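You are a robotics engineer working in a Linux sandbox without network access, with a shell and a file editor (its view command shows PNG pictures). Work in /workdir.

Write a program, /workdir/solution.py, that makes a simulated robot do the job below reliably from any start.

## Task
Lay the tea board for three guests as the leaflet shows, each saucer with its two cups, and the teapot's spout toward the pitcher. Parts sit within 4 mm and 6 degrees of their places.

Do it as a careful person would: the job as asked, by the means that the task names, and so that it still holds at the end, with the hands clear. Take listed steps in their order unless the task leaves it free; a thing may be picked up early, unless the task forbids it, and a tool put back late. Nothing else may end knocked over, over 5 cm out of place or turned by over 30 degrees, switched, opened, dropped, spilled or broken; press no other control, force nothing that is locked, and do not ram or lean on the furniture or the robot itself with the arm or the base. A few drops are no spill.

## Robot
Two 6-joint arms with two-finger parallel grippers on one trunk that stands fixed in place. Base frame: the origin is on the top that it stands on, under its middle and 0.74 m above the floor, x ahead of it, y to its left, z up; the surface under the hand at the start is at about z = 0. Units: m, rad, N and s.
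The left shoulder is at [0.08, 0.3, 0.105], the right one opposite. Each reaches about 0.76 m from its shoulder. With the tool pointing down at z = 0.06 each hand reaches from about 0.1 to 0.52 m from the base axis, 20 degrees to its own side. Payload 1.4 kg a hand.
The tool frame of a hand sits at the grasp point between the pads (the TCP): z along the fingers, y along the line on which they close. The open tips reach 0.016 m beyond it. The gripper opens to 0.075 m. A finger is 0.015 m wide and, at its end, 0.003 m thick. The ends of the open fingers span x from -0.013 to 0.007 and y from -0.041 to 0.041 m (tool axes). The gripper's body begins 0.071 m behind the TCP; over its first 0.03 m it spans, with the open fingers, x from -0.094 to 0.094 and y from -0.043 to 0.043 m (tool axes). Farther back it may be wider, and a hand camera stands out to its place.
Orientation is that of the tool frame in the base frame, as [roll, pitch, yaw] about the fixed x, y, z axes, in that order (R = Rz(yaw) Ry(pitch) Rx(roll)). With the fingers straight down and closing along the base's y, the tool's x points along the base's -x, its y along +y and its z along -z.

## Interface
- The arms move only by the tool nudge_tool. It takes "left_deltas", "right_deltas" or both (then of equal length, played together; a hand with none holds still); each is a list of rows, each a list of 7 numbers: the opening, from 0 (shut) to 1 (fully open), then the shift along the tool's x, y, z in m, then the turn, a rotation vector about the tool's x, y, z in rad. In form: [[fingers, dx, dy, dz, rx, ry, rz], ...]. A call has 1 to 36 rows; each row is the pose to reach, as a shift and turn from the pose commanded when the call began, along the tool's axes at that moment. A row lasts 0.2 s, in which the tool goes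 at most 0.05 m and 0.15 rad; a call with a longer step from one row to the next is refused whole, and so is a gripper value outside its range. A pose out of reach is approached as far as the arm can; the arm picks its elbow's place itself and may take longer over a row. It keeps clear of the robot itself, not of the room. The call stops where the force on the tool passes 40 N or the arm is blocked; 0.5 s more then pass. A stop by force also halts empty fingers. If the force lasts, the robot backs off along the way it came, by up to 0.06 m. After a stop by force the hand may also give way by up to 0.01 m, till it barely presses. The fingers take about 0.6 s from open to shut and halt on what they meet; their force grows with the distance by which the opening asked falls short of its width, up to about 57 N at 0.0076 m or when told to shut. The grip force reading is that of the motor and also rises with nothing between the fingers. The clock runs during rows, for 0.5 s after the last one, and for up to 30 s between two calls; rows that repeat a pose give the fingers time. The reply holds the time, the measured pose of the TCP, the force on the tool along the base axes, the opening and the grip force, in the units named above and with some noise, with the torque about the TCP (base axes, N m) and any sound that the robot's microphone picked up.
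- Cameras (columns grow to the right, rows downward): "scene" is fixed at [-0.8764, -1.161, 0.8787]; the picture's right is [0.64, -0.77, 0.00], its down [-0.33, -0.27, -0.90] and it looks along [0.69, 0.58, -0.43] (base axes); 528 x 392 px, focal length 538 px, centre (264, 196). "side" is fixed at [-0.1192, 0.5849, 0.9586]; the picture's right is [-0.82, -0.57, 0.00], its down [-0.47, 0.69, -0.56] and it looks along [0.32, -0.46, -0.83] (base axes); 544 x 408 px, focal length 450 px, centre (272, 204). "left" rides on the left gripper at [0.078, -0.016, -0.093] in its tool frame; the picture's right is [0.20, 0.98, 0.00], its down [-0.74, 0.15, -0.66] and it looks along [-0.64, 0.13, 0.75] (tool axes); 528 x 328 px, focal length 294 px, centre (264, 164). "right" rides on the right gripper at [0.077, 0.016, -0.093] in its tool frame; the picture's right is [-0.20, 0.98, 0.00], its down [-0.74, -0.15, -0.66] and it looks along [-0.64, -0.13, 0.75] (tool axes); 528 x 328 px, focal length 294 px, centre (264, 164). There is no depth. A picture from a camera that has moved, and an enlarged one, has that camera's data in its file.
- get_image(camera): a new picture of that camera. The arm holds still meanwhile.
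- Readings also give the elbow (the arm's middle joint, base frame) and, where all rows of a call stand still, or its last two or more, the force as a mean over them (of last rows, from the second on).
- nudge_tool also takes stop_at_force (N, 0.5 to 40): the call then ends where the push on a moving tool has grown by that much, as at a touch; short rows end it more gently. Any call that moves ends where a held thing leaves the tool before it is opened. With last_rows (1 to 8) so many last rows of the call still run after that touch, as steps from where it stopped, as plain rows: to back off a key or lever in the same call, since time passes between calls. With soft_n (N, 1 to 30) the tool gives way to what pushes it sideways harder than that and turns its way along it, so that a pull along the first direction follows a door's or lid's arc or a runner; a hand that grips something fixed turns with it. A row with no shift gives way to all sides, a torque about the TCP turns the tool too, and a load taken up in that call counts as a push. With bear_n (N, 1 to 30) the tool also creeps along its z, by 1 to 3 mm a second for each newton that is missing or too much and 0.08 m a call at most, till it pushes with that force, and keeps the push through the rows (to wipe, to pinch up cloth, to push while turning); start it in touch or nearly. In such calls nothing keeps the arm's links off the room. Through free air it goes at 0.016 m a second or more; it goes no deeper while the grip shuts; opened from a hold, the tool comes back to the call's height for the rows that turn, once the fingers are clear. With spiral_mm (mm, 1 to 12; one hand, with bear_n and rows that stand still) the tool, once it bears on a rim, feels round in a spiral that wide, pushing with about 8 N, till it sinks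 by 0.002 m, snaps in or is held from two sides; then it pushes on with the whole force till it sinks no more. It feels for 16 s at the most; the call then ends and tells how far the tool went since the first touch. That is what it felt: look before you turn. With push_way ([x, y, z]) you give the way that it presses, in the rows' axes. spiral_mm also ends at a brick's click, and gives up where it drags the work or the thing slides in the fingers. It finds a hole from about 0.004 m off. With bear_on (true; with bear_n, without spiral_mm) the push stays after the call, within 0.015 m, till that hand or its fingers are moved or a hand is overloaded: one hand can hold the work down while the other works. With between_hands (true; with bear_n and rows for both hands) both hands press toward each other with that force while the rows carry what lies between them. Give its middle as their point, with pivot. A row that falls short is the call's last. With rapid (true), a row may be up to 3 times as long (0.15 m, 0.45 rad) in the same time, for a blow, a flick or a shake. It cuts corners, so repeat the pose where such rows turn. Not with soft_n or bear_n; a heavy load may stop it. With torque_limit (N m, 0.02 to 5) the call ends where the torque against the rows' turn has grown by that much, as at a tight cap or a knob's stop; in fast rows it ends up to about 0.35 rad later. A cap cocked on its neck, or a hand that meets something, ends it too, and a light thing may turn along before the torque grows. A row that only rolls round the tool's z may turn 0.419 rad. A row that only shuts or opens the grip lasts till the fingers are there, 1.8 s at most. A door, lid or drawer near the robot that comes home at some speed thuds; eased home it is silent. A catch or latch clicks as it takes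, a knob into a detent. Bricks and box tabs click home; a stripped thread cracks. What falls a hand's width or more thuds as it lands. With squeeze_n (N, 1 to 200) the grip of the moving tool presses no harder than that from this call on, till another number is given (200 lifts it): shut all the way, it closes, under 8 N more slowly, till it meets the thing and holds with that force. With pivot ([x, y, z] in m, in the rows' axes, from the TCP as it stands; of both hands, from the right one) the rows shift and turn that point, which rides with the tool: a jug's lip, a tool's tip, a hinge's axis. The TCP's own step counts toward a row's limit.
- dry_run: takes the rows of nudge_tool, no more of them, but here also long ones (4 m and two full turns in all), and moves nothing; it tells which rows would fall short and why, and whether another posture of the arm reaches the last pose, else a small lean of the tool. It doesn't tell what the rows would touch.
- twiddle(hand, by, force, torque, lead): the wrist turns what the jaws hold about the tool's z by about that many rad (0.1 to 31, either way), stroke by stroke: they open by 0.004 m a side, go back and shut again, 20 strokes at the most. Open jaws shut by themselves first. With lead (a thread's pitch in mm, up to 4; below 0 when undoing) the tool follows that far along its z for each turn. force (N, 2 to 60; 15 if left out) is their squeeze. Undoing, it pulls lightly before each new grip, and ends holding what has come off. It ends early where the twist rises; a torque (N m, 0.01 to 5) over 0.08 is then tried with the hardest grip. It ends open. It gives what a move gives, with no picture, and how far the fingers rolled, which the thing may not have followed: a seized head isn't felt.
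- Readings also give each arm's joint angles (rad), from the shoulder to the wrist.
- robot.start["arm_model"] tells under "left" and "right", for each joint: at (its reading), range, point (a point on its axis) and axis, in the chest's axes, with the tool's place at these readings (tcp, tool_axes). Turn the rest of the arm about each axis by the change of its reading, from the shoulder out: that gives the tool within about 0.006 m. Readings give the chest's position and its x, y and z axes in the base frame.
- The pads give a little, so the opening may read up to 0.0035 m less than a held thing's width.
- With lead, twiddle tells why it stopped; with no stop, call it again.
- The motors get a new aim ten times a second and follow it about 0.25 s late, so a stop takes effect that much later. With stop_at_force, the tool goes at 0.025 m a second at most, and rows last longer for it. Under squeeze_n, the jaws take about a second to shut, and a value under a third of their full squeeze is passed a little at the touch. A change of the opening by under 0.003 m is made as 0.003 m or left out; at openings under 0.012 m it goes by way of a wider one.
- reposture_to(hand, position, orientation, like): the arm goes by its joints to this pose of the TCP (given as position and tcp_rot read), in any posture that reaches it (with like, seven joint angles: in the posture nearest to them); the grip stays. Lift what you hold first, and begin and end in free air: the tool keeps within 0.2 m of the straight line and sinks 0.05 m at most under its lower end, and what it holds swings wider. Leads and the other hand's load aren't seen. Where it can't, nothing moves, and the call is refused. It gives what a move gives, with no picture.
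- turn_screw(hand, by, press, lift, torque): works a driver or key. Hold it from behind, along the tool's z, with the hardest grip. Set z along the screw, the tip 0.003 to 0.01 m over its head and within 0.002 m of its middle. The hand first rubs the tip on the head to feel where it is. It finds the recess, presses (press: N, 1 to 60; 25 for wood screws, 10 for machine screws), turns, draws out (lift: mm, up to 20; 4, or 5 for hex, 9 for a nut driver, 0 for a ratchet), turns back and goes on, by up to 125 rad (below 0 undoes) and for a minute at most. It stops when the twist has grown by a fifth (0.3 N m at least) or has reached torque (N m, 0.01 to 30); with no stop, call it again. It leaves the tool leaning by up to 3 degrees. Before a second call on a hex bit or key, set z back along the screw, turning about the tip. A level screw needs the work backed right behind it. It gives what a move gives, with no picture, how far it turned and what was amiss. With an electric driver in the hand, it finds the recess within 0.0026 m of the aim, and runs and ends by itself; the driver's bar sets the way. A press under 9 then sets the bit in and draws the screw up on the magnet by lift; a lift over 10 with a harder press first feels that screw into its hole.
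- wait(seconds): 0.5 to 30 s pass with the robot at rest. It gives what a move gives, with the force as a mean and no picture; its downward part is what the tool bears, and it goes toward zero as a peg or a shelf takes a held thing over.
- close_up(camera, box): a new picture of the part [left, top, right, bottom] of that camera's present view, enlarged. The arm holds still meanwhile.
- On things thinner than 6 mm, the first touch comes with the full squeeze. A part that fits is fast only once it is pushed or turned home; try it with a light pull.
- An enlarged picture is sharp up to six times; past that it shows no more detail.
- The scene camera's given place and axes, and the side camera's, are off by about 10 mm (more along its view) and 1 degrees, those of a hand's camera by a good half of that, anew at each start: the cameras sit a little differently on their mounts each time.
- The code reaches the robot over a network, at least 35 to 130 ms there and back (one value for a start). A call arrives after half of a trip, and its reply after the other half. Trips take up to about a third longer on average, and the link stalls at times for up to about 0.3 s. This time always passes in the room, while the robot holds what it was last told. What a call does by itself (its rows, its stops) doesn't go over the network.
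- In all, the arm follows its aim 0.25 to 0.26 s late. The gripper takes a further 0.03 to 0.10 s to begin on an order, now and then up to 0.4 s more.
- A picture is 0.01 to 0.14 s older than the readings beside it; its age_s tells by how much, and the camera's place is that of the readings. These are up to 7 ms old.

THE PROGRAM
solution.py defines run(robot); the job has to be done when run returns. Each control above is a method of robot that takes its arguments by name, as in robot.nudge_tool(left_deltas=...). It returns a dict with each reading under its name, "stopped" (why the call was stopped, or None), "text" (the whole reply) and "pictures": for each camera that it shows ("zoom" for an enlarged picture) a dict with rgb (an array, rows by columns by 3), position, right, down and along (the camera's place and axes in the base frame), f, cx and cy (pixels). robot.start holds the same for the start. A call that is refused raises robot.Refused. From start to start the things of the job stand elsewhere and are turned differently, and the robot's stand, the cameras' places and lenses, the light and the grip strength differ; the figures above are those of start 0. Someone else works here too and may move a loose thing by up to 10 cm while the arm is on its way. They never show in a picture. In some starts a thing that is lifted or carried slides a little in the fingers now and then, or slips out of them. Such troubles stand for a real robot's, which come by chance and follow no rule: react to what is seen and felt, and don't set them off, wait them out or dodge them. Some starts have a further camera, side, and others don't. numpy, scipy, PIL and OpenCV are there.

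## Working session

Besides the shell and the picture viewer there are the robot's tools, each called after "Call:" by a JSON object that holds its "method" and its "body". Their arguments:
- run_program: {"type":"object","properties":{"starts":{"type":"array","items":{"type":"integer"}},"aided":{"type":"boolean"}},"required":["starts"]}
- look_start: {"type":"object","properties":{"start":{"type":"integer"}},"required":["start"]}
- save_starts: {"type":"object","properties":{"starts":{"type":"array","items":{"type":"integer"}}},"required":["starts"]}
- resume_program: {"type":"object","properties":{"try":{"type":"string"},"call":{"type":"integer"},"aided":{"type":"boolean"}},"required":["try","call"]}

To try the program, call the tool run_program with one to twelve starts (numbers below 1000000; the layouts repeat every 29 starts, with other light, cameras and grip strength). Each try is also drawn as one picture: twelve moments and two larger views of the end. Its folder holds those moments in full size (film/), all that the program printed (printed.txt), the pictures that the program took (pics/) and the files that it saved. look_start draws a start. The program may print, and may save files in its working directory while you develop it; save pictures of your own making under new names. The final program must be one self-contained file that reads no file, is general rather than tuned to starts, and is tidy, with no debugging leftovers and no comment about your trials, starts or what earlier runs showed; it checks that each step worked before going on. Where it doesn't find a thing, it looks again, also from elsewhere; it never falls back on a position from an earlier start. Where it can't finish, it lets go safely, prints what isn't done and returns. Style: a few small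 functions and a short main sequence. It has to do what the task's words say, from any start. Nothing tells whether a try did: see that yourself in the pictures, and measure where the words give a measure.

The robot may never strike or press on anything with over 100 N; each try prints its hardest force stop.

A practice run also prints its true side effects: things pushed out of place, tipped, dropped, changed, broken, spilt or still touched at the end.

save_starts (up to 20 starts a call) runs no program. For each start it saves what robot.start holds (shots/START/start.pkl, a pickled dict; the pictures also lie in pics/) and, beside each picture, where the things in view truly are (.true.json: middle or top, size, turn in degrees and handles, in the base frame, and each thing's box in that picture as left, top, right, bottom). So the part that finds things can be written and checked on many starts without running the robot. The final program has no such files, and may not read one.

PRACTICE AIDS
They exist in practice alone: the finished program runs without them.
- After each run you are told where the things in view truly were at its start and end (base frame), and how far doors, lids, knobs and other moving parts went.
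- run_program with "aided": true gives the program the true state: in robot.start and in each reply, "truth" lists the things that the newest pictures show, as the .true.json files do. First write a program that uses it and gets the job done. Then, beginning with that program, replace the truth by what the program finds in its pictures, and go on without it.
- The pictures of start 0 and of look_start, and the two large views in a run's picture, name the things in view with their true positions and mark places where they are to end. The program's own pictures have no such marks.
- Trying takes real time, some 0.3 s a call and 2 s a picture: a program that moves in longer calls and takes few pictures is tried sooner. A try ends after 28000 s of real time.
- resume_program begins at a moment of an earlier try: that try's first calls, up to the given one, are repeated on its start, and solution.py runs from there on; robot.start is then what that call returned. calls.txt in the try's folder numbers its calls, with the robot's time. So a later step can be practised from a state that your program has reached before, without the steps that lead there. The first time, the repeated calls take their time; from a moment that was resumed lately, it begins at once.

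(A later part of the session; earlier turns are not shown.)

```bash
cd /workdir/dev; cat src/p2b_models.py src/p3_kin.py src/p4_vision.py
```

```text
def board_shape():
    saucers = [pocket((-60, y), 25.8, 49.8, 17.8, 20.5, 25, 1.5) for y in (-113, 0, 113)]
    return Shape(slab(100, 180, [(17, 0), (17, 23), (15, 25)]), *saucers, well((42, -118), 24, 20, 25, 1.5),
                 pocket((42, 25), 29.8, 62.8, 11.6, 8, 25, 1.5), pocket((42, 140), 33.7, 15.7, 6, 14, 25, 1.5))


def grate_shape():
    slots = [Bar([(z, x - 1.7, x + 1.7, -17.6, 17.6) for z in (-1, 17.7)], cut=True)
             for x in (-51, -42, -33, 33, 42, 51)]
    return Shape(slab(62.1, 29.1, [(6.3, 0), (7.4, 1.2), (7.4, 6.2), (10.9, 6.2), (10.9, 16.6), (10, 17.5)]),
                 well((0, 0), 22.7, 13, 17.5, 0.8), *slots)


def teapot_shape():
    body = [(20.6, 0), (21.6, 1), (21.6, 5.7), (28.6, 9), (36, 19), (37.4, 29), (35.6, 38), (31.1, 46), (26, 50.8),
            (26, 60.8), (21.8, 60.8), (21.8, 51), (30, 38), (30, 22), (18, 8)]
    handle = [(-31, 43), (-48.5, 51.5), (-60.4, 42.8), (-60.9, 33.4), (-55.2, 23.3), (-45.9, 19.2), (-33, 16.7)]
    spout = [(34, 23.8, 7.8), (48.1, 30.2, 6.3), (54.2, 43.6, 5), (64.3, 56.2, 3.6)]
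    return Shape(Sweep(body), Tube([(x, z, 3.6) for x, z in handle]), Tube(spout))


def scoop_shape():
    outline = [(84.4, 6.3, 4.9), (98, 11.1, 4.8), (127.6, 11.2, 0.8), (138, 6, -6)]
    walls = [Bar([(z, -6, top, *sorted((side * y, side * (y - 2.3)))) for z, y, top in outline[:3]])
             for side in (-1, 1)]
    return Shape(peg(HANDLE), Bar([(z, -6, -2.2, -y, y) for z, y, _ in outline]), *walls)


def finger_shape(side, extra=0.0):
    sections = [(-58, -72, 6.8, 2.8, 24.5), (-38, -49.3, 6.8, 1.8, 17.1), (-18, -32, 6.6, 0.7, 8.5),
                (2, -14.7, 6.3, -0.3, 4.1), (13.9 + extra, -4.7, 6, 0, 2.6)]
    return Shape(Bar([(z, x0 - extra, x1 + extra, *sorted((side * (y0 - extra), side * (y1 + extra))))
                      for z, x0, x1, y0, y1 in sections]))


HANDLE = [(0, 4), (2, 6), (84.3, 6)]
SHAPES = {
    "board": board_shape(),
    "pan": Shape(slab(62, 29, [(10.7, 0), (10.7, 29.4), (7.9, 29.4), (7.9, 3.4)])),
    "grate": grate_shape(),
    "teapot": teapot_shape(),
    "infuser": Shape(Sweep([(19.3, 0), (21.3, 2.5), (21.3, 38), (26, 38), (26, 46.9), (24.9, 48), (17.9, 48),
                            (17.9, 2)])),
    "lid": Shape(Sweep([(15, 0), (17.3, 2.2), (17.3, 7), (26, 7), (26, 10.2), (16.8, 14.9), (6.4, 17.4), (7.1, 20),
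                        (7.1, 29.6), (4, 32)])),
    "pitcher": Shape(Sweep([(23.1, 0), (23.1, 6.1), (26.9, 13), (28.4, 20), (28.6, 65.8), (25.2, 65.8), (25, 22),
                            (19.6, 8.5)], lip=(5.8, 0.31, 45))),
    "strainer": Shape(Sweep([(22.4, 0), (23.8, 1.2), (23.8, 7), (28.9, 7), (28.9, 19), (26.2, 19), (17.1, 3.3)])),
    "block": Shape(slab(33, 15, [(5.5, 0), (5.5, 49), (4.5, 50)]),
                   *(peg([(10, 6.4), (48.4, 6.4), (50, 8), (51, 8)], x, cut=True) for x in (-18, 18))),
    "scoop": scoop_shape(),
    "brush": Shape(peg(HANDLE), Sweep([(5.2, 84), (5.2, 96), (5.7, 110), (4, 121), (0.8, 130)])),
    "saucer": Shape(slab(49.1, 25.1, [(17.1, 0), (17.1, 12.6), (15.6, 14.1)]),
                    well((-27, 0), 12, 9.2, 14.1, 1.1), well((22, 0), 15, 9.2, 14.1, 1.1)),
    "aroma cup": Shape(Sweep([(11.3, 0), (11.3, 5.6), (15.4, 13.4), (15.8, 49), (14.8, 50), (13.1, 50), (13, 18),
                              (9, 9)])),
    "tasting cup": Shape(Sweep([(14.4, 0), (14.4, 6.4), (21.7, 13.8), (23, 20), (23.5, 29.5), (20.8, 29.5), (17, 14),
                                (11.7, 7)])),
}
TINTED = {"brush": Shape(peg([(0, 6), (96, 6)]))}
FINGERS = {side: finger_shape(side) for side in (-1, 1)}
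FINGER_SCREENS = {side: finger_shape(side, extra=1.5) for side in (-1, 1)}
FINGER_BODIES = {side: np.vstack([shape.clouds[0] + [0, 0, 1.8 * MM], shape.skin]) for side, shape in FINGERS.items()}
PALM = box((-94, -62, -90), (10, 62, -56))
LINK_SCREENS = {1: box((-40, -45, -40), (40, 45, 300)), 2: box((-30, -40, -20), (280, 40, 100)),
                3: box((-40, -40, -40), (115, 40, 80)), 6: box((-82, -38, -205), (-6, 38, -90))}
HAND_BODY = np.vstack([crust((-94, -45, -101), (8, 45, -68)), crust((-80, -35, -205), (-8, 35, -95), 20),
                       crust((-8, -22, -150), (80, 22, -115), 20)])
FOREARM_BODY = crust((-30, -35, 20), (280, 35, 95), 35)
CAMERA_BODY = crust((-14, -11, -25), (14, 11, 2), 8)
LEAFLET = Shape(Bar([(0, -3, 150, -215, 215), (280, 115, 150, -215, 215)]))
FOOT = Shape(slab(36, 100, [(2, 0), (2, 4)]), Sweep([(45, 0), (45, 150)]))
POLE = Shape(Sweep([(50, 0), (50, 40)], at=(-5, 0)), Tube([(-5, 30, 32), (-5, 80, 32), (-60, 400, 32)]))
PARKED_ARM = Shape(Sweep([(65, -9), (65, 500)], core=(170, 0), at=(165, 0)))


# ---------------------------------------------------------------- kinematics

UPPER_ARM, FOREARM, WRIST = 0.264, (0.245, 0.06), 0.074
SHOULDER = (0.02, 0.105)
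JOINTS = [(shift(z=SHOULDER[1]), Z_AXIS), (shift(SHOULDER[0]), Y_AXIS), (shift(z=UPPER_ARM), Y_AXIS),
          (shift(FOREARM[0], 0, FOREARM[1]), Y_AXIS), (shift(WRIST), Z_AXIS), (shift(), X_AXIS)]
TOOL = shift(0.1663, 0, -0.044) @ spin(Y_AXIS, np.pi / 2)
LIMITS = np.array([[-2.5, -1.5, -1.08, -1.53, -1.5, -2.05], [2.5, 2.05, 1.48, 1.53, 1.5, 2.05]])


def forward(q):
    """The frames of the six links and of the tool, from the arm's foot."""
    T, frames = np.eye(4), []
    for k, (offset, axis) in enumerate(JOINTS):
        T = T @ offset @ spin(axis, q[..., k])
        frames.append(T)
    return np.stack(frames + [T @ TOOL], -3)


def inverse(T):
    """Joint angles for tool poses T; out of reach, the arm is stretched toward them."""
    T = T @ inv(TOOL)
    swing = np.arctan2(T[..., 1, 3], T[..., 0, 3])
    T = spin(Z_AXIS, -swing) @ T
    side = np.arcsin(np.clip(T[..., 1, 0], -1, 1))
    pitch = (np.arctan2(-T[..., 2, 0], T[..., 0, 0]) + np.pi / 2) % (2 * np.pi) - np.pi / 2
    roll = np.arctan2(-T[..., 1, 2], T[..., 1, 1])
    out = T[..., 0, 3] - SHOULDER[0] - WRIST * np.cos(pitch)
    up = T[..., 2, 3] - SHOULDER[1] + WRIST * np.sin(pitch)
    forearm = np.hypot(*FOREARM)
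    cos_bend = (out ** 2 + up ** 2 - UPPER_ARM ** 2 - forearm ** 2) / (2 * UPPER_ARM * forearm)
    bend = np.arccos(np.clip(cos_bend, -1, 1))
    shoulder = np.arctan2(out, up) - np.arctan2(forearm * np.sin(bend), UPPER_ARM + forearm * np.cos(bend))
    elbow = bend - np.arctan2(*FOREARM)
    return np.stack([swing, shoulder, elbow, pitch - shoulder - elbow, side, roll], -1)


def leeway(q):
    """How far the joints are from their limits."""
    return np.minimum(q - LIMITS[0], LIMITS[1] - q).min(-1)


# ---------------------------------------------------------------- pictures

def tones(rgb, blur=0.8):
    """Brightness and two hues on a log scale, which shade and colour cast only shift."""
    mix = np.array([[0.33, 0.33, 0.33], [1.2, -1.2, 0], [0.6, 0.6, -1.2]], np.float32)
    return cv2.transform(np.log(cv2.GaussianBlur(rgb.astype(np.float32), (0, 0), blur) + 12), mix)


TABLE, GREY, YELLOW, RED, GREEN, BLUE, DARK = range(7)


def table_hue(views):
    """The commonest hue in the brighter half of the pictures."""
    samples = [tones(view.rgb)[::4, ::4].reshape(-1, 3) for view in views]
    hues = np.vstack([s[s[:, 0] > np.median(s[:, 0]), 1:] for s in samples])
    counts, red, yellow = np.histogram2d(*hues.T, 200, [(-1, 1)] * 2)
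    i, j = np.unravel_index(cv2.GaussianBlur(counts, (0, 0), 2).argmax(), counts.shape)
    return np.array([red[i], yellow[j]])


class View:
    """A camera's picture, and how the arms that may show in it stood. Points are in the camera's frame."""

    def __init__(self, camera, picture, arms=()):
        self.camera, self.stances, self.anchored = camera, [(arm, arm.q, arm.gap) for arm in arms], False
        self.rgb, self.focal = picture["rgb"], picture["f"]
        self.centre = np.array([picture["cx"], picture["cy"]]) - 0.5
        self.size = np.array(self.rgb.shape[1::-1])

    @property
    def room(self):
        """The room's pose in the camera's frame. Puts the arms' models as they stood."""
        for arm, q, _ in self.stances:
            arm.assume(q)
        return inv(self.camera.pose)

    @cached_property
    def hues(self):
        """How much redder and how much yellower than the table each pixel is."""
        hues = tones(self.rgb, 1.0)[..., 1:] - self.camera.table_hue
        table = hues[np.abs(hues).max(-1) < 0.06]
        red, yellow = np.moveaxis(hues - (np.median(table, 0) if len(table) > 5000 else 0), -1, 0)
        return red - 0.25 * yellow, yellow

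    @cached_property
    def colours(self):
        red, yellow = self.hues
        tests = [self.rgb.max(-1) < 14, yellow < -0.45, red < -0.12, red > 0.08, yellow > 0.18, yellow < -0.1]
        return np.select(tests, [DARK, BLUE, GREEN, RED, YELLOW, GREY], TABLE).astype(np.uint8)

    def pixels(self, points):
        return self.centre + self.focal * points[..., :2] / np.maximum(points[..., 2:], 0.01)

    def contains(self, points):
        pixels = self.pixels(points)
        return (points[..., 2] > 0.02) & (pixels > 3).all(-1) & (pixels < self.size - 4).all(-1)

    def silhouette(self, shapes):
        mask = np.zeros(self.rgb.shape[:2], np.uint8)
        for shape, pose in shapes:
            for lump in shape.lumps:
                points = moved(pose, lump)
                if self.contains(points).any():
                    hull = cv2.convexHull(np.round(self.pixels(points[points[:, 2] > 0.01])).astype(np.int32))
                    cv2.fillConvexPoly(mask, hull, 1)
        return mask > 0

    def edges(self, shape, pose, screens):
        """The shape's edge points and tangents, in its own frame, that no screen (shape, pose) hides."""
        eye = inv(pose)[:3, 3]
        points, tangents = shape.edges(eye)
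        seen = moved(pose, points)
        k = np.flatnonzero(self.contains(seen) & (np.abs(np.sum(tangents * unit(eye - points), 1)) < 0.97))
        k = k[one_per_cell(np.c_[self.pixels(seen[k]), seen[k, 2] * 1000], 3.0)]
        k = k[~shape.hides(points[k], eye)]
        k = k[one_per_cell(self.pixels(seen[k]), 3.0)]
        for screen, place in screens:
            back = inv(place)
            k = k[~screen.hides(moved(back, seen[k]), back[:3, 3])]
        return points[k], tangents[k]

    def linearise(self, pose, points, tangents):
        """Pixels, normals across the edges, and how the pixels move with a step of the pose."""
        seen, along = moved(pose, points), tangents @ pose[:3, :3].T
        slope = seen[:, :2] / seen[:, 2:]
        along = along[:, :2] - slope * along[:, 2:]
        by_shift = np.dstack([np.tile(np.eye(2), (len(seen), 1, 1)), -slope]) @ pose[:3, :3]
        by_shift *= self.focal / seen[:, 2, None, None]
        return self.pixels(seen), unit(along[:, ::-1] * [-1, 1]), np.dstack([by_shift, np.cross(points[:, None], by_shift)])


class Patch:
    """The part of a view round some pixels."""

    def __init__(self, view, pixels, border):
        self.corner = np.maximum(pixels.min(0) - border, 0).astype(int)
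        (left, top), (right, bottom) = self.corner, (pixels.max(0) + border).astype(int)
        self.tones = tones(view.rgb[top:bottom, left:right])

    def search(self, pixels, normals, motion, prior):
        """The step within the prior that lays the most edge points on edges, by guided sampling."""
        rng = np.random.default_rng(0)
        some = rng.permutation(len(pixels))[:250]
        root = np.linalg.cholesky(prior)
        motion = (motion[some] @ root).reshape(-1, 6).T
        way = np.round(np.arctan2(normals[some, 1], normals[some, 0]) * 8 / np.pi).astype(int) % 8
        maps, last = self._edge_maps(), np.array(self.tones.shape[1::-1]) - 1
        mean, scatter = np.zeros(6), np.eye(6)
        for width, count in ((7, 1500), (7, 600), (3, 500), (3, 400), (3, 300), (1, 300), (1, 300)):
            tries = np.vstack([mean, mean + rng.standard_normal((count, 6)) @ np.linalg.cholesky(scatter).T])
            at = pixels[some] - self.corner + 0.5 + (tries @ motion).reshape(count + 1, -1, 2)
            at = np.clip(at, 0, last).astype(int)
            score = 0.3 * maps[width][way, at[..., 1], at[..., 0]].sum(1) - 0.5 * np.sum(tries ** 2, 1)
            best = tries[np.argsort(-score)[:24]]
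            mean, scatter = best[:12].mean(0), 1.3 * np.cov(best.T) + 0.08 * scatter
        return root @ mean

    def _edge_maps(self):
        """Edge strength in eight directions, widened by each of three amounts."""
        gx, gy = (cv2.Sobel(self.tones, -1, k, 1 - k, scale=1 / 8) for k in (1, 0))
        xx, xy, yy = (cv2.GaussianBlur(np.einsum("ijk,ijk->ij", a, b), (0, 0), 0.8) for a, b in ((gx, gx), (gx, gy), (gy, gy)))
        c, s = (f(np.arange(8, dtype=np.float32) * np.pi / 8)[:, None, None] for f in (np.cos, np.sin))
        maps = np.sqrt(np.maximum(xx * c * c + 2 * xy * c * s + yy * s * s, 0))
        maps = np.maximum(maps - 1.3 * np.roll(maps, 4, 0), 0)
        maps /= maps + 0.03
        return {w: np.array([cv2.GaussianBlur(cv2.dilate(m, np.ones((w, w))), (0, 0), w / 2) for m in maps])
                for w in (7, 3, 1)}

    def match(self, pixels, normals, width):
        """For each edge point, the offset across it to the likeliest edge, and how clear that is."""
        across = np.arange(-11, 12) / 2
        profile = 0
        for aside in (-1.3, 0, 1.3):
            at = (pixels - self.corner + aside * normals[:, ::-1] * [-1, 1])[:, None] + across[:, None] * normals[:, None]
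            profile += cv2.remap(self.tones, at.astype(np.float32), None, cv2.INTER_CUBIC, borderMode=cv2.BORDER_REPLICATE)
        strength = np.linalg.norm(profile[:, 2:] - profile[:, :-2], axis=-1) / 3
        before, here, after = strength[:, :-2], strength[:, 1:-1], strength[:, 2:]
        merit = ((here >= before) & (here > after)) * (here / (here + 0.05)) ** 2 * np.exp(-(across[2:-2] / width) ** 2 / 2)
        pick = np.arange(len(pixels)), merit.argmax(1)
        before, here, after = before[pick], here[pick], after[pick]
        fine = np.clip((before - after) / np.minimum(before - 2 * here + after, -1e-9), -1, 1) / 4
        return across[2:-2][pick[1]] + fine, (merit[pick] > 0) * np.clip((here - 0.01) / 0.04, 0, 1)


@dataclass
class Fit:
    """A shape fitted to a picture: the step from the expected pose, and what the edges say about it."""
    step: np.ndarray
    info: np.ndarray
    pull: np.ndarray
    doubt: float
    count: int
    hits: float
    surprise: float = 0.0


def fit_edges(view, shape, pose, prior, screens):
    """Fits the shape near pose; None if too little of it is in view."""
    step = np.zeros(6)
    edges = view.edges(shape, pose, screens)
    if len(edges[0]) < 20:
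        return None
    pixels, normals, motion = view.linearise(pose, *edges)
    doubt = np.sqrt(np.einsum("nij,jk,nik->n", motion, prior, motion).mean())
    patch = Patch(view, pixels, 12 + 2.5 * doubt)
    if doubt > 2:
        step = patch.search(pixels, normals, motion, prior)
        edges = view.edges(shape, pose @ pose_of(step), screens)
        if len(edges[0]) < 20:
            return None
    stiffness = np.linalg.inv(prior)
    for width in (2.5, 2, 1.5, 1.2, 1.2):
        pixels, normals, motion = view.linearise(pose @ pose_of(step), *edges)
        rows = np.einsum("ni,nij->nj", normals, motion)
        offset, clear = patch.match(pixels, normals, width)
        weighted = rows.T * clear / (1 + (offset / (0.6 * width)) ** 2)
        info, pull = weighted @ rows, weighted @ (offset + rows @ step)
        step = np.linalg.solve(info + stiffness, pull)
    return Fit(step, info, pull, doubt, len(offset), np.mean(np.minimum(2 * clear, 1) * np.exp(-(offset / 1.2) ** 4)))
```

```bash
cd /workdir/dev; cat src/p5_filter.py; cat src/p7_arm.py
```

```text
# ---------------------------------------------------------------- estimates

class Filter:
    """A Kalman filter over the small errors of its members' poses."""

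    def __init__(self):
        self.members, self.cov = [], np.zeros((0, 0))

    def join(self, member, size):
        self.members.append(member)
        self.cov = np.pad(self.cov, (0, size))
        return slice(len(self.cov) - size, len(self.cov))

    def save(self):
        return self.cov.copy(), [dict(vars(member)) for member in self.members]

    def load(self, state):
        self.cov = state[0].copy()
        for member, saved in zip(self.members, state[1]):
            vars(member).update(saved)

    def reset(self, span, cov):
        self.cov[span], self.cov[:, span] = 0, 0
        self.cov[span, span] = cov

    def replace(self, span, rows):
        """The errors in span become these combinations of all errors."""
        self.cov[span] = rows @ self.cov
        self.cov[:, span] = self.cov @ rows.T

    def update(self, rows, info, pull):
        """Takes in a measurement of rows @ errors, given by its information matrix and vector."""
        link = self.cov @ rows.T
        gain = link @ np.linalg.inv(np.eye(len(rows)) + info @ rows @ link)
        self.cov -= gain @ info @ link.T
        self.cov = (self.cov + self.cov.T) / 2
        step = gain @ pull
        for member in self.members:
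            member.correct(step[member.span])


class Frame:
    """An uncertain pose, fixed to a parent frame or to the room."""

    def __init__(self, filter, local, sigma, parent=None):
        self.filter, self.local, self.sigma, self.parent = filter, local, sigma, parent
        self.span = filter.join(self, len(sigma))
        self.doubt_anew()

    def doubt_anew(self):
        self.filter.reset(self.span, np.diag(self.sigma ** 2))

    def correct(self, step):
        self.local = self.local @ pose_of(step)

    def loosen(self, cov):
        self.filter.cov[self.span, self.span] += cov

    @property
    def pose(self):
        return self.parent.pose @ self.local if self.parent else self.local

    def motion(self):
        """How the filter's errors move this frame in the room."""
        rows = self.parent.motion() if self.parent else np.zeros((6, len(self.filter.cov)))
        rows[:, self.span] = self._own_motion()
        return rows

    def _own_motion(self):
        return adjoint(self.pose)

    def motion_from(self, other):
        """How the filter's errors move this frame against another, along its own axes."""
        return adjoint(inv(self.pose)) @ (self.motion() - (other.motion() if other else 0))


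class Chain(Frame):
    """An arm's tool frame: the joints' readings plus their offsets and their sag under weight."""

    def __init__(self, filter, foot):
        self.errors, self.q = np.zeros(10), np.zeros(6)
        super().__init__(filter, None, np.r_[[2 * DEG] * 6, 0.015, 0.015, 0.04, 0.04], foot)
        self.set(self.q)

    def set(self, q):
        self.q, self.links = q, forward(q + self.slack(q))
        self.local = self.links[6]

    def slack(self, q):
        return self._by_error(q) @ self.errors

    @staticmethod
    def _by_error(q):
        links = forward(q)
        weight = links[..., 6:, :3, :] @ [-0.04, 0, -0.1, 1]
        axes = links[..., [1, 2, 3, 4], :, :] @ np.eye(4)[[axis for _, axis in JOINTS[1:5]], :, None]
        levers = np.cross(weight - links[..., 1:5, :3, 3], axes[..., :3, 0])[..., None, :, 2]
        return np.concatenate([np.eye(6) + 0 * levers[..., :1], np.eye(6)[:, 1:5] * levers], -1)

    def correct(self, step):
        self.errors = self.errors + step
        self.set(self.q)

    def _own_motion(self):
        links = self.parent.pose @ self.links
        axes = np.array([link[:3, axis] for link, (_, axis) in zip(links, JOINTS)])
        return np.c_[np.cross(links[:6, :3, 3], axes), axes].T @ self._by_error(self.q)


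def camera_pose(picture):
    axes = Rotation.from_matrix(np.transpose([picture["right"], picture["down"], picture["along"]]))
    return frame(picture["position"], axes.as_matrix())


class Camera(Frame):
    """A camera that is fixed in the room, or to a hand that reads as given."""

    def __init__(self, filter, robot, name, sigma, hand=None, reading=np.eye(4)):
        self.robot, self.name, self.table_hue = robot, name, None
        self.first = robot.start["pictures"][name]
        self.nominal = inv(reading) @ camera_pose(self.first)
        super().__init__(filter, self.nominal, sigma, hand)

    def close_up(self, point, reach, arms):
        """An enlarged picture of what lies within reach of a point."""
        whole = View(self, self.first)
        seen = moved(whole.room, point[None])[0]
        half = np.maximum(whole.focal * reach / seen[2], whole.size[1] / 12)
        corners = np.clip(whole.pixels(seen), half, whole.size - half) + [[-half], [half]]
        reply = self.robot.close_up(camera=self.name, box=np.clip(corners, 0, whole.size).ravel().tolist())
        self.loosen(np.diag(spread(0.2 * MM, 0) ** 2))
        return View(self, reply["pictures"]["zoom"], arms)


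# ---------------------------------------------------------------- the arms

ROW = np.array([0.04, 0.13])
HELD_UP = 2.3 * MM
CIRCLE = np.array([(np.cos(t), np.sin(t), np.sin(2 * t)) for t in np.arange(9) * np.pi / 4] + [(0, 0, 0)])


def length(step):
    """A step's length in rows at full speed."""
    return np.max(np.linalg.norm(step.reshape(2, 3), axis=1) / ROW)


def standoff(hand, share=1.0):
    """Where the open hand waits and looks before it comes to a pose, and where it goes from there."""
    return shift(z=0.02 * share) @ hand @ shift(0.015 * share, 0, -0.04 * share)


def eased(rows):
    """The shares of a way that is gone in about so many rows, with half steps at both ends."""
    count = int(np.ceil(rows))
    return np.r_[(np.arange(count) + 0.5) / count, 1] if rows > 0.15 else np.ones(1)


class Arm:
    """One arm: what is known of its errors, and how it moves."""

    def __init__(self, robot, filter, side):
        self.robot, self.side, self.sign = robot, side, 1 if side == "left" else -1
        self.base = shift(0.06, 0.3 * self.sign)
        self.foot = Frame(filter, self.base, spread(7 * MM, 0.5 * DEG))
        self.chain = Chain(filter, self.foot)
        self.hand = Frame(filter, np.eye(4), spread(0.5 * MM, 0.15 * DEG), self.chain)
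        self.read(robot.start)
        self.camera = Camera(filter, robot, side, spread(4 * MM, 0.5 * DEG), self.hand, self.reading)
        self.fingers = {k: Frame(filter, shift(y=k * self.gap / 2), spread(0.3 * MM, 0.003), self.hand) for k in FINGERS}
        self.opening, self.load, self.held_gap, self.tried = 0.0, None, 0.0, []

    def read(self, reply):
        axes = Rotation.from_euler("xyz", reply[self.side + "_tcp_rot"]).as_matrix()
        self.gap = reply[self.side + "_finger_gap"]
        self.stand_at(frame(reply[self.side + "_position"], axes))

    def stand_at(self, reading):
        self.reading, self.q = reading, inverse(inv(self.base) @ reading)
        self.assume(self.q)

    def assume(self, q):
        """Moves the model to a posture. The hand's unexplained error fades with the distance."""
        if q is not self.chain.q:
            keep, hand = 0.9 * np.exp(-np.linalg.norm(q - self.chain.q) / 0.6), self.hand
            hand.filter.replace(hand.span, keep * np.eye(len(hand.filter.cov))[hand.span])
            hand.filter.cov[hand.span, hand.span] += (1 - keep ** 2) * np.diag(hand.sigma ** 2)
            hand.local = pose_of(keep * step_of(hand.local))
            self.chain.set(q)

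    @property
    def pose(self):
        self.assume(self.q)
        return self.hand.pose

    def joints(self, hands):
        """The readings at which the hand truly has these poses."""
        q = inverse(inv(self.foot.pose) @ hands @ inv(self.hand.local))
        return q - self.chain.slack(q - self.chain.slack(q))

    def links(self, q):
        """Where the links and the hand truly are at these readings."""
        return self.foot.pose @ forward(q + self.chain.slack(q))

    def body(self, gap):
        """Points all over the hand, in its frame."""
        fingers = [cloud + [0, side * gap / 2, 0] for side, cloud in FINGER_BODIES.items()]
        return np.vstack([*fingers, HAND_BODY, moved(self.camera.local, CAMERA_BODY)])

    def cloud(self, q, body):
        """Points all over the forearm and the hand's body in the room, at these readings."""
        links = self.links(q)
        return np.concatenate([moved(links[..., 2, :, :], FOREARM_BODY), moved(links[..., 6, :, :], body)], -2)

    def screens(self, gap):
        """The parts of the arm that may hide things: (shape, pose)."""
        hand, links = self.hand.pose, self.foot.pose @ self.chain.links
        fingers = [(shape, hand @ shift(y=side * gap / 2)) for side, shape in FINGER_SCREENS.items()]
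        return fingers + [(PALM, hand)] + [(shape, links[k]) for k, shape in LINK_SCREENS.items()]

    def look(self):
        """A new picture; its camera's place also tells where the hand has come to rest."""
        picture = self.robot.get_image(camera=self.side)["pictures"][self.side]
        self.stand_at(camera_pose(picture) @ inv(self.camera.nominal))
        return View(self.camera, picture, [self])

    def play(self, steps, **options):
        """Plays steps from where the hand is."""
        lead = np.linspace(0, steps[0], int(length(steps[0])) + 2)[1:-1]
        rows = [[self.opening, *step] for step in (*lead, *steps)]
        try:
            reply = self.robot.nudge_tool(**{self.side + "_deltas": rows}, **options)
        except self.robot.Refused as refusal:
            raise Failed(f"a move was refused: {refusal}")
        self.read(reply)
        note("play", self, steps, options, reply)
        if self.load and (self.gap < self.held_gap - 7 * MM or "left the tool" in str(reply["stopped"])):
            self.load.lose()
            self.load = None
            raise Failed("it slipped out of the fingers")
        return reply["stopped"]

    def follow(self, *postures):
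        """Goes from posture to posture by the joints."""
        poses = []
        for start, end in zip((self.q, *postures), postures):
            way = self.base @ forward(np.linspace(start, end, 400))[:, 6]
            rows = np.cumsum([length(step_of(step)) for step in inv(way[:-1]) @ way[1:]])
            poses += list(way[1:][np.searchsorted(rows, rows[-1] * eased(rows[-1]))])
        for k in range(0, len(poses), 30):
            if self.play([step_of(inv(self.reading) @ pose) for pose in poses[k:k + 30]]):
                raise Failed("the arm was stopped on its way")

    def glide(self, hand, pace=0.5, **options):
        """Goes straight to a pose. True if nothing stopped it."""
        step = step_of(inv(self.pose) @ hand)
        return not self.play(eased(length(step) / pace)[:, None] * step, **options)

    def miss(self, hand, point):
        """How far a point of the hand is from where a pose would have it, along the room's axes."""
        back = shift(*-(hand @ point)[:3, 3])
        return step_of(back @ self.pose @ inv(back @ hand))

    def creep(self, hand, point, tolerances, tries):
        """Corrects the pose until a point of the hand is where it should be."""
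        for _ in range(tries):
            if np.linalg.norm(self.miss(hand, point) / tolerances) > 1:
                self.glide(hand)

    def lower(self, hand, point, wriggle=False):
        """Goes down to a pose, in growing circles while it is held up. True if a point of the hand gets there."""
        self.glide(hand, 0.2)
        aim, pivot = hand, shift(*(hand @ point)[:3, 3])
        for radius in (2.2 * MM, 3.5 * MM, 5 * MM)[:2 + wriggle]:
            miss = self.miss(hand, point)
            if miss[2] > HELD_UP or wriggle:
                x, y, turn = CIRCLE.T * radius
                centre = shift(*-miss[:2] / 2, -MM * (miss[2] > HELD_UP))
                circle = shift(x, y) @ centre @ pivot @ spin(Z_AXIS, turn / 0.12) @ inv(pivot) @ aim
                self.play([step_of(step) for step in inv(aim) @ circle])
                note("circle", self, radius, miss, self.miss(hand, point))
                aim, wriggle = circle[-1], False
        arrived = self.miss(hand, point)[2] < HELD_UP
        if np.linalg.norm(self.miss(aim, point)[:3]) > HELD_UP:
            self.play([step_of(inv(aim) @ shift(z=1 * MM) @ self.pose)])
        return arrived

    def withdraw(self):
        self.glide(standoff(self.pose))

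    def grip(self, gap, squeeze=20):
        self.opening = min(gap / FULL_GAP, 1.0)
        self.play(np.zeros((2, 6)), squeeze_n=squeeze)
```

```bash
cd /workdir/dev; sed -n 1,270p src/p6_world.py
```

```text
# ---------------------------------------------------------------- the things

@dataclass
class Kind:
    """How a part is held and seated (mm), and what looks alike in it."""
    width: float = 0      # between the fingers
    depth: float = 0      # how far it sinks into its seat
    holds: tuple = ()     # where the fingertips take it as it rests, best first: (along its length, height)
    lean: float = 0       # by how many degrees the fingers may be out of level as they take it
    sides: int = 24       # from how many sides it can be taken
    ways: int = 1         # in how many turns it looks and fits alike; 0 for any
    faces: int = 1        # how many turns can be mistaken for one another
    drop: float = 0       # how far above its seat it is let go
    stick: float = 0      # for what rests lying: how far its middle is from its foot
    hollows: tuple = ()   # where fingertips can drag it: (along its length, height)
    squeeze: float = 20   # how hard it is held (N)

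    @cached_property
    def rest(self):
        """Its pose when it rests on the table at the origin."""
        return shift(z=6 * MM) @ spin(Y_AXIS, -np.pi / 2) @ shift(z=-self.stick * MM) if self.stick else np.eye(4)

    @cached_property
    def turns(self):
        """The turns that can be mistaken for one another, along its own axes."""
        return inv(self.rest) @ spin(Z_AXIS, np.linspace(0, 2 * np.pi, self.faces, endpoint=False)) @ self.rest

    @cached_property
    def alike(self):
        """The turns that make no difference."""
        return spin(Z_AXIS, np.linspace(0, 2 * np.pi, self.ways or 1, endpoint=False))

    @property
    def open_gap(self):
        return min((self.width + (11 if self.stick else 16)) * MM, FULL_GAP)

    @property
    def free_gap(self):
        return min((self.width + (24 if self.stick else 14)) * MM, FULL_GAP)

    def grips(self, leans=(0,)):
        """The hand's poses on it and their drawbacks. Those in one column hold it alike."""
        tilt, turn = np.arange(-45, 71, 5) * DEG, np.linspace(0, 2 * np.pi, self.sides, endpoint=False)[:, None]
        slide, tips = np.transpose(self.holds)[..., None, None] * MM
        lean = np.reshape(leans, (-1, 1, 1, 1, 1)) * self.lean * DEG
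        height = np.maximum(tips, 1.2 * MM + (self.open_gap / 2 + 3 * MM) * np.abs(np.sin(lean)))
        height = height + 6.7 * MM * np.cos(tilt) + 6 * MM * np.abs(np.sin(tilt))
        grips = flat(slide, 0, height, turn) @ spin(X_AXIS, lean) @ spin(Y_AXIS, np.pi - tilt) @ inv(PINCH)
        grips = self.alike[:, None, None, None] @ inv(self.rest) @ grips
        drawback = 10 * np.abs(slide - slide[0]) + 0.6 * (tips > tips[0]) + 4 * np.abs(lean)
        rows = len(leans) * (self.ways or self.sides)
        return grips.reshape(rows, -1, 4, 4), np.broadcast_to(drawback, grips.shape[:-2]).reshape(rows, -1)

    def clasps(self, shape):
        """The ways to take it along each of its axes when it has toppled: (its kind as taken that way, grips)."""
        around = spin(X_AXIS, [[0], [np.pi]]) @ spin(Y_AXIS, np.arange(0, 360, 10) * DEG) @ inv(PINCH)
        slide, tips = np.array(self.holds[0]) * MM
        turns = np.linspace(0, np.pi, self.sides // 2, endpoint=False)[:, None, None]
        usual = inv(self.rest) @ flat(slide, 0, tips + 5 * MM, turns) @ around
        crosswise, endwise = spin(Z_AXIS, np.pi / 2) @ usual, shift(*shape.middle) @ spin(X_AXIS, np.pi / 2) @ around
        length, _, height = (shape.high - shape.low) / MM
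        ways = [(self.width, usual), (height, endwise)] + [(length, crosswise)] * (self.sides == 2)
        return [(replace(self, width=width), grips.reshape(-1, 4, 4)) for width, grips in ways if width < 68]

    def presses(self):
        """The poses of a shut hand whose tips are just over the floor of a hollow."""
        turn, lean, tilt = np.mgrid[0:360:15, -30:31:15, -30:61:10].reshape(3, -1, 1) * DEG
        x, floor = np.reshape(self.hollows, (-1, 2)).T * MM
        height = floor + 1 * MM + 5.5 * MM * np.abs(np.sin(tilt)) + 2.6 * MM * np.abs(np.sin(lean))
        presses = flat(x, 0, height, turn) @ spin(X_AXIS, lean) @ spin(Y_AXIS, np.pi - tilt) @ inv(TIP)
        return (inv(self.rest) @ presses).reshape(-1, 4, 4)


FULL_GAP = 0.075
PINCH, TIP = shift(z=9 * MM), shift(0.6 * MM, 0, 15.7 * MM)
KINDS = {
    "board": Kind(faces=2),
    "pan": Kind(58, 17, ((0, 21), (25, 21)), lean=6, sides=2, ways=2, hollows=((0, 3.4),), squeeze=40),
    "grate": Kind(58, 6, ((0, 7.5), (25, 7.5)), lean=5, sides=2, ways=2, hollows=((0, 13),), squeeze=40),
    "teapot": Kind(52, 4.5, ((0, 51), (0, 54)), faces=6),
    "infuser": Kind(52, 38, ((0, 39), (0, 41)), ways=0),
    "lid": Kind(14, 7, ((0, 20), (0, 24)), ways=0),
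    "pitcher": Kind(57, 5, ((0, 52), (0, 59)), faces=10),
    "strainer": Kind(58, 7, ((0, 9), (0, 13)), ways=0, hollows=((0, 3.3),)),
    "block": Kind(30, 11, ((0, 35), (16, 35), (0, 43)), lean=14, sides=2, ways=2, squeeze=45),
    "scoop": Kind(12, 40, ((24, 2.5), (7, 2.5), (33, 2.5), (-5, 2.5)), lean=16, sides=2, faces=2, drop=22, stick=69, hollows=((0, 12),)),
    "brush": Kind(12, 40, ((3, 2.5), (-14, 2.5)), lean=16, sides=2, ways=4, faces=2, drop=22, stick=48, hollows=((0, 12),)),
    "saucer": Kind(50, 4.5, ((0, 6.5), (-22, 6.5), (22, 6.5)), lean=5, sides=2, faces=2,
                   hollows=((22, 9.2), (-27, 9.2)), squeeze=40),
    "aroma cup": Kind(31, 5, ((0, 37), (0, 44)), lean=10, ways=0),
    "tasting cup": Kind(46, 5, ((0, 20), (0, 24)), ways=0, hollows=((0, 7),)),
}
IN_FINGERS = np.array([1.2 * MM, 0.5 * MM, 1.2 * MM, 1.2 * DEG, 2.5 * DEG, 1.2 * DEG])
ON_TABLE = np.array([1.2 * MM, 1.2 * MM, 0, 0, 0, 2.5 * DEG])
ON_SEAT, FALLEN = spread(1 * MM, 1.2 * DEG), spread(1.2 * MM, 2.5 * DEG)
IN_SEAT = np.array([0.4 * MM, 0.4 * MM, 0.2 * MM, 0.2 * DEG, 0.2 * DEG, 1 * DEG])


class Thing(Frame):
    """A part with its pose, and the seat on another part where it belongs."""

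    def __init__(self, filter, name, colour, support=None, seat=None):
        super().__init__(filter, np.eye(4), np.zeros(6))
        self.name, self.colour, self.support, self.seat = name, colour, support, seat
        model = next(key for key in SHAPES if name.endswith(key))
        self.shape, self.tinted, self.kind = SHAPES[model], TINTED.get(model, SHAPES[model]), KINDS[model]
        self.known = self.placed = self.held = self.fallen = False
        self.seen_at = None

    @property
    def target(self):
        return self.support.pose @ self.seat

    @property
    def middle(self):
        return moved(self.pose, self.shape.middle[None])[0]

    @property
    def up(self):
        """Where the side points that is on top when it rests."""
        ups = (self.pose @ self.kind.alike @ inv(self.kind.rest))[:, :3, 2]
        return ups[ups[:, 2].argmax()]

    @property
    def toppled(self):
        return self.parent is None and self.up[2] < np.cos(25 * DEG)

    @property
    def way_up(self):
        """How far it has to rise to be clear of what it stands on or in."""
        return 0.015 + (self.kind.depth * MM if self.parent else 0.02 * self.fallen)

    def fits(self, allowance=1.0, height=0.0):
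        """Whether it is in its seat, or that high over it."""
        miss = np.abs(step_of(inv(self.target @ shift(z=height)) @ self.pose))
        lifted = miss[2] + miss[3:5] @ self.shape.foot[::-1]
        errors = np.hypot(*miss[:2]), lifted, np.hypot(*miss[3:5]), miss[5] * (self.kind.ways > 0)
        return (errors < allowance * spread(2.8 * MM, 3.5 * DEG)[1:5]).all()

    def is_seated(self, allowance=1.0):
        return self.known and self.parent is self.support and self.fits(allowance)

    def play(self):
        """The covariance of a small chance shift, as far as what bears it lets it go."""
        if self.held:
            return about(inv(self.local) @ PINCH, IN_FINGERS)
        if self.parent:
            return about(np.eye(4), IN_SEAT if self.placed else ON_SEAT)
        if self.fallen:
            return about(shift(*self.shape.middle), FALLEN * np.r_[[1] * 5, self.kind.ways > 0])
        return about(inv(self.kind.rest), ON_TABLE * np.r_[[1] * 5, self.kind.ways > 0])

    def turn(self, turn):
        """Takes it to be turned another way."""
        self.local = self.local @ turn
        self.filter.replace(self.span, adjoint(inv(turn)) @ np.eye(len(self.filter.cov))[self.span])

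    def hold(self, hand, level, grip):
        """Fixes it to a hand that has taken it near the grip `level`, which is like `grip`, and has squared it."""
        miss = step_of(inv(self.pose @ level @ PINCH) @ hand.pose @ PINCH) * [1, 0, 1, 0, 1, 0]
        self.parent, self.local = hand, PINCH @ inv(grip @ PINCH @ pose_of(miss))
        self.held, self.placed = True, False
        self.filter.reset(self.span, self.play())

    def release(self, support):
        """Leaves it on its support, or else on the table."""
        pose, self.held = self.pose, False
        if support:
            self.bed()
        elif self.lie_at(pose, FALLEN).up[2] > np.cos(10 * DEG):
            self.rest_at(pose, ON_TABLE)

    def rest_at(self, pose, sigma):
        """Takes it to rest on the table, near a pose."""
        spot = max(pose @ self.kind.alike @ inv(self.kind.rest), key=lambda spot: spot[2, 2].round(3))
        self.parent, self.local, self.fallen = None, flat(*spot[:2, 3], 0, heading(spot)) @ self.kind.rest, False
        sigma = sigma * np.r_[[1] * 5, self.kind.ways > 0] + spread(0.2 * MM, 0.002)
        self.filter.reset(self.span, about(inv(self.kind.rest), sigma))
        return self

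    def lie_at(self, pose, sigma):
        """Takes it to have fallen, and to lie on anything, near a pose."""
        self.parent, self.local, self.fallen = None, pose, True
        self.filter.reset(self.span, about(inv(pose) @ shift(*self.middle), sigma))
        return self

    def bed(self):
        """Takes it to lie in its seat; a round seat leaves it its turn."""
        turn = heading(inv(self.target) @ self.pose) * (self.kind.sides > 2)
        self.parent, self.local = self.support, self.seat @ spin(Z_AXIS, turn)
        self.filter.reset(self.span, about(np.eye(4), 1.6 * IN_SEAT))

    def lose(self):
        self.seen_at = self.local = self.pose
        self.parent, self.known, self.placed, self.held = None, False, False, False


def table_setting(filter):
    """The board and its parts, in the leaflet's order."""
    things = {"board": Thing(filter, "board", RED)}

    def add(name, colour, support, x=0.0, y=0.0, z=0.0, yaw=0.0):
        things[name] = Thing(filter, name, colour, things[support], flat(x * MM, y * MM, z * MM, yaw * DEG))

    add("pan", GREY, "board", 42, 25, 8, -90)
    add("grate", YELLOW, "pan", z=23.7)
    add("teapot", RED, "grate", z=13)
    add("infuser", GREY, "teapot", z=22.8)
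    add("lid", RED, "infuser", z=41)
    add("pitcher", YELLOW, "board", 42, -118, 20, 90)
    add("strainer", RED, "pitcher", z=58.8)
    add("block", RED, "board", 42, 140, 14)
    add("scoop", YELLOW, "block", 18, z=10, yaw=180)
    add("brush", YELLOW, "block", -18, z=10)
    guests = (("green", GREEN, 113), ("white", GREY, 0), ("blue", BLUE, -113))
    for guest, colour, y in guests:
        add(f"{guest} saucer", colour, "board", -60, y, 20.5, -90)
    for cup, x in (("aroma cup", -27), ("tasting cup", 22)):
        for guest, colour, _ in guests:
            add(f"{guest} {cup}", colour, f"{guest} saucer", x, z=9.2)
    return things


# ---------------------------------------------------------------- seeing

CELL = 5 * MM
GROUND = np.mgrid[-0.2:0.9:CELL, -1:1:CELL, 0:1].T[0]
ANYWHERE = np.array([0.1, 0.1, 0, 0, 0, 1.0])
GUESSED = np.array([7 * MM, 7 * MM, 0, 0, 0, 0.2])
TUMBLED = np.array([6 * MM, 6 * MM, 10 * MM, 0.25, 0.25, 0.25])
TUMBLES = np.array([[spin(Z_AXIS, yaw * DEG) @ spin(Y_AXIS, tilt * DEG) @ spin(Z_AXIS, roll * DEG) for roll in (0, 90, 180, 270)]
                    for tilt in (0, 55, 90) for yaw in range(0, 360 if tilt else 90, 30)])
ASTRAY = np.diag(spread(2.5 * MM, 0.5 * DEG) ** 2)


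def footprint(shape, pose, cell, size):
    """The shape from above, in a square picture centred on the origin."""
    mask = np.zeros((size, size), np.uint8)
    for lump in shape.lumps:
        corners = np.round((moved(pose, lump)[:, :2] / cell + size // 2) * 16).astype(np.int32)
        cv2.fillConvexPoly(mask, cv2.convexHull(corners), 1, shift=4)
    return mask


def from_above(view, image, level, beyond):
    """A picture of the view's size, laid onto the ground's grid at a height."""
    points = moved(view.room, GROUND + [0, 0, level])
    at = np.where(view.contains(points)[..., None], view.pixels(points), -9).astype(np.float32)
    return cv2.remap(image.astype(np.float32), at, None, cv2.INTER_LINEAR, borderValue=beyond)


class World:
    """What is known of the things, and how pictures add to it."""

    def __init__(self):
        self.filter = Filter()
        self.things = table_setting(self.filter)
        self.fixtures = [(FOOT, shift(0.06, y)) for y in (-0.3, 0.3)] + [(POLE, np.eye(4))]

    def known(self, but=None):
        return [thing for thing in self.things.values() if thing.known and thing is not but]

    def solids(self, but=None):
        return self.fixtures + [(thing.shape, thing.pose) for thing in self.known(but)]

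    def near(self, point, also):
        """The things worth a look from a point, the largest first."""
        ranges = {thing: np.linalg.norm(thing.middle - point) - thing.shape.radius for thing in self.known()}
        near = [thing for thing in sorted(ranges, key=ranges.get)[:7] if ranges[thing] < 0.2]
        return sorted((thing for thing in ranges if thing in near or thing in also), key=lambda t: -t.shape.radius)
```

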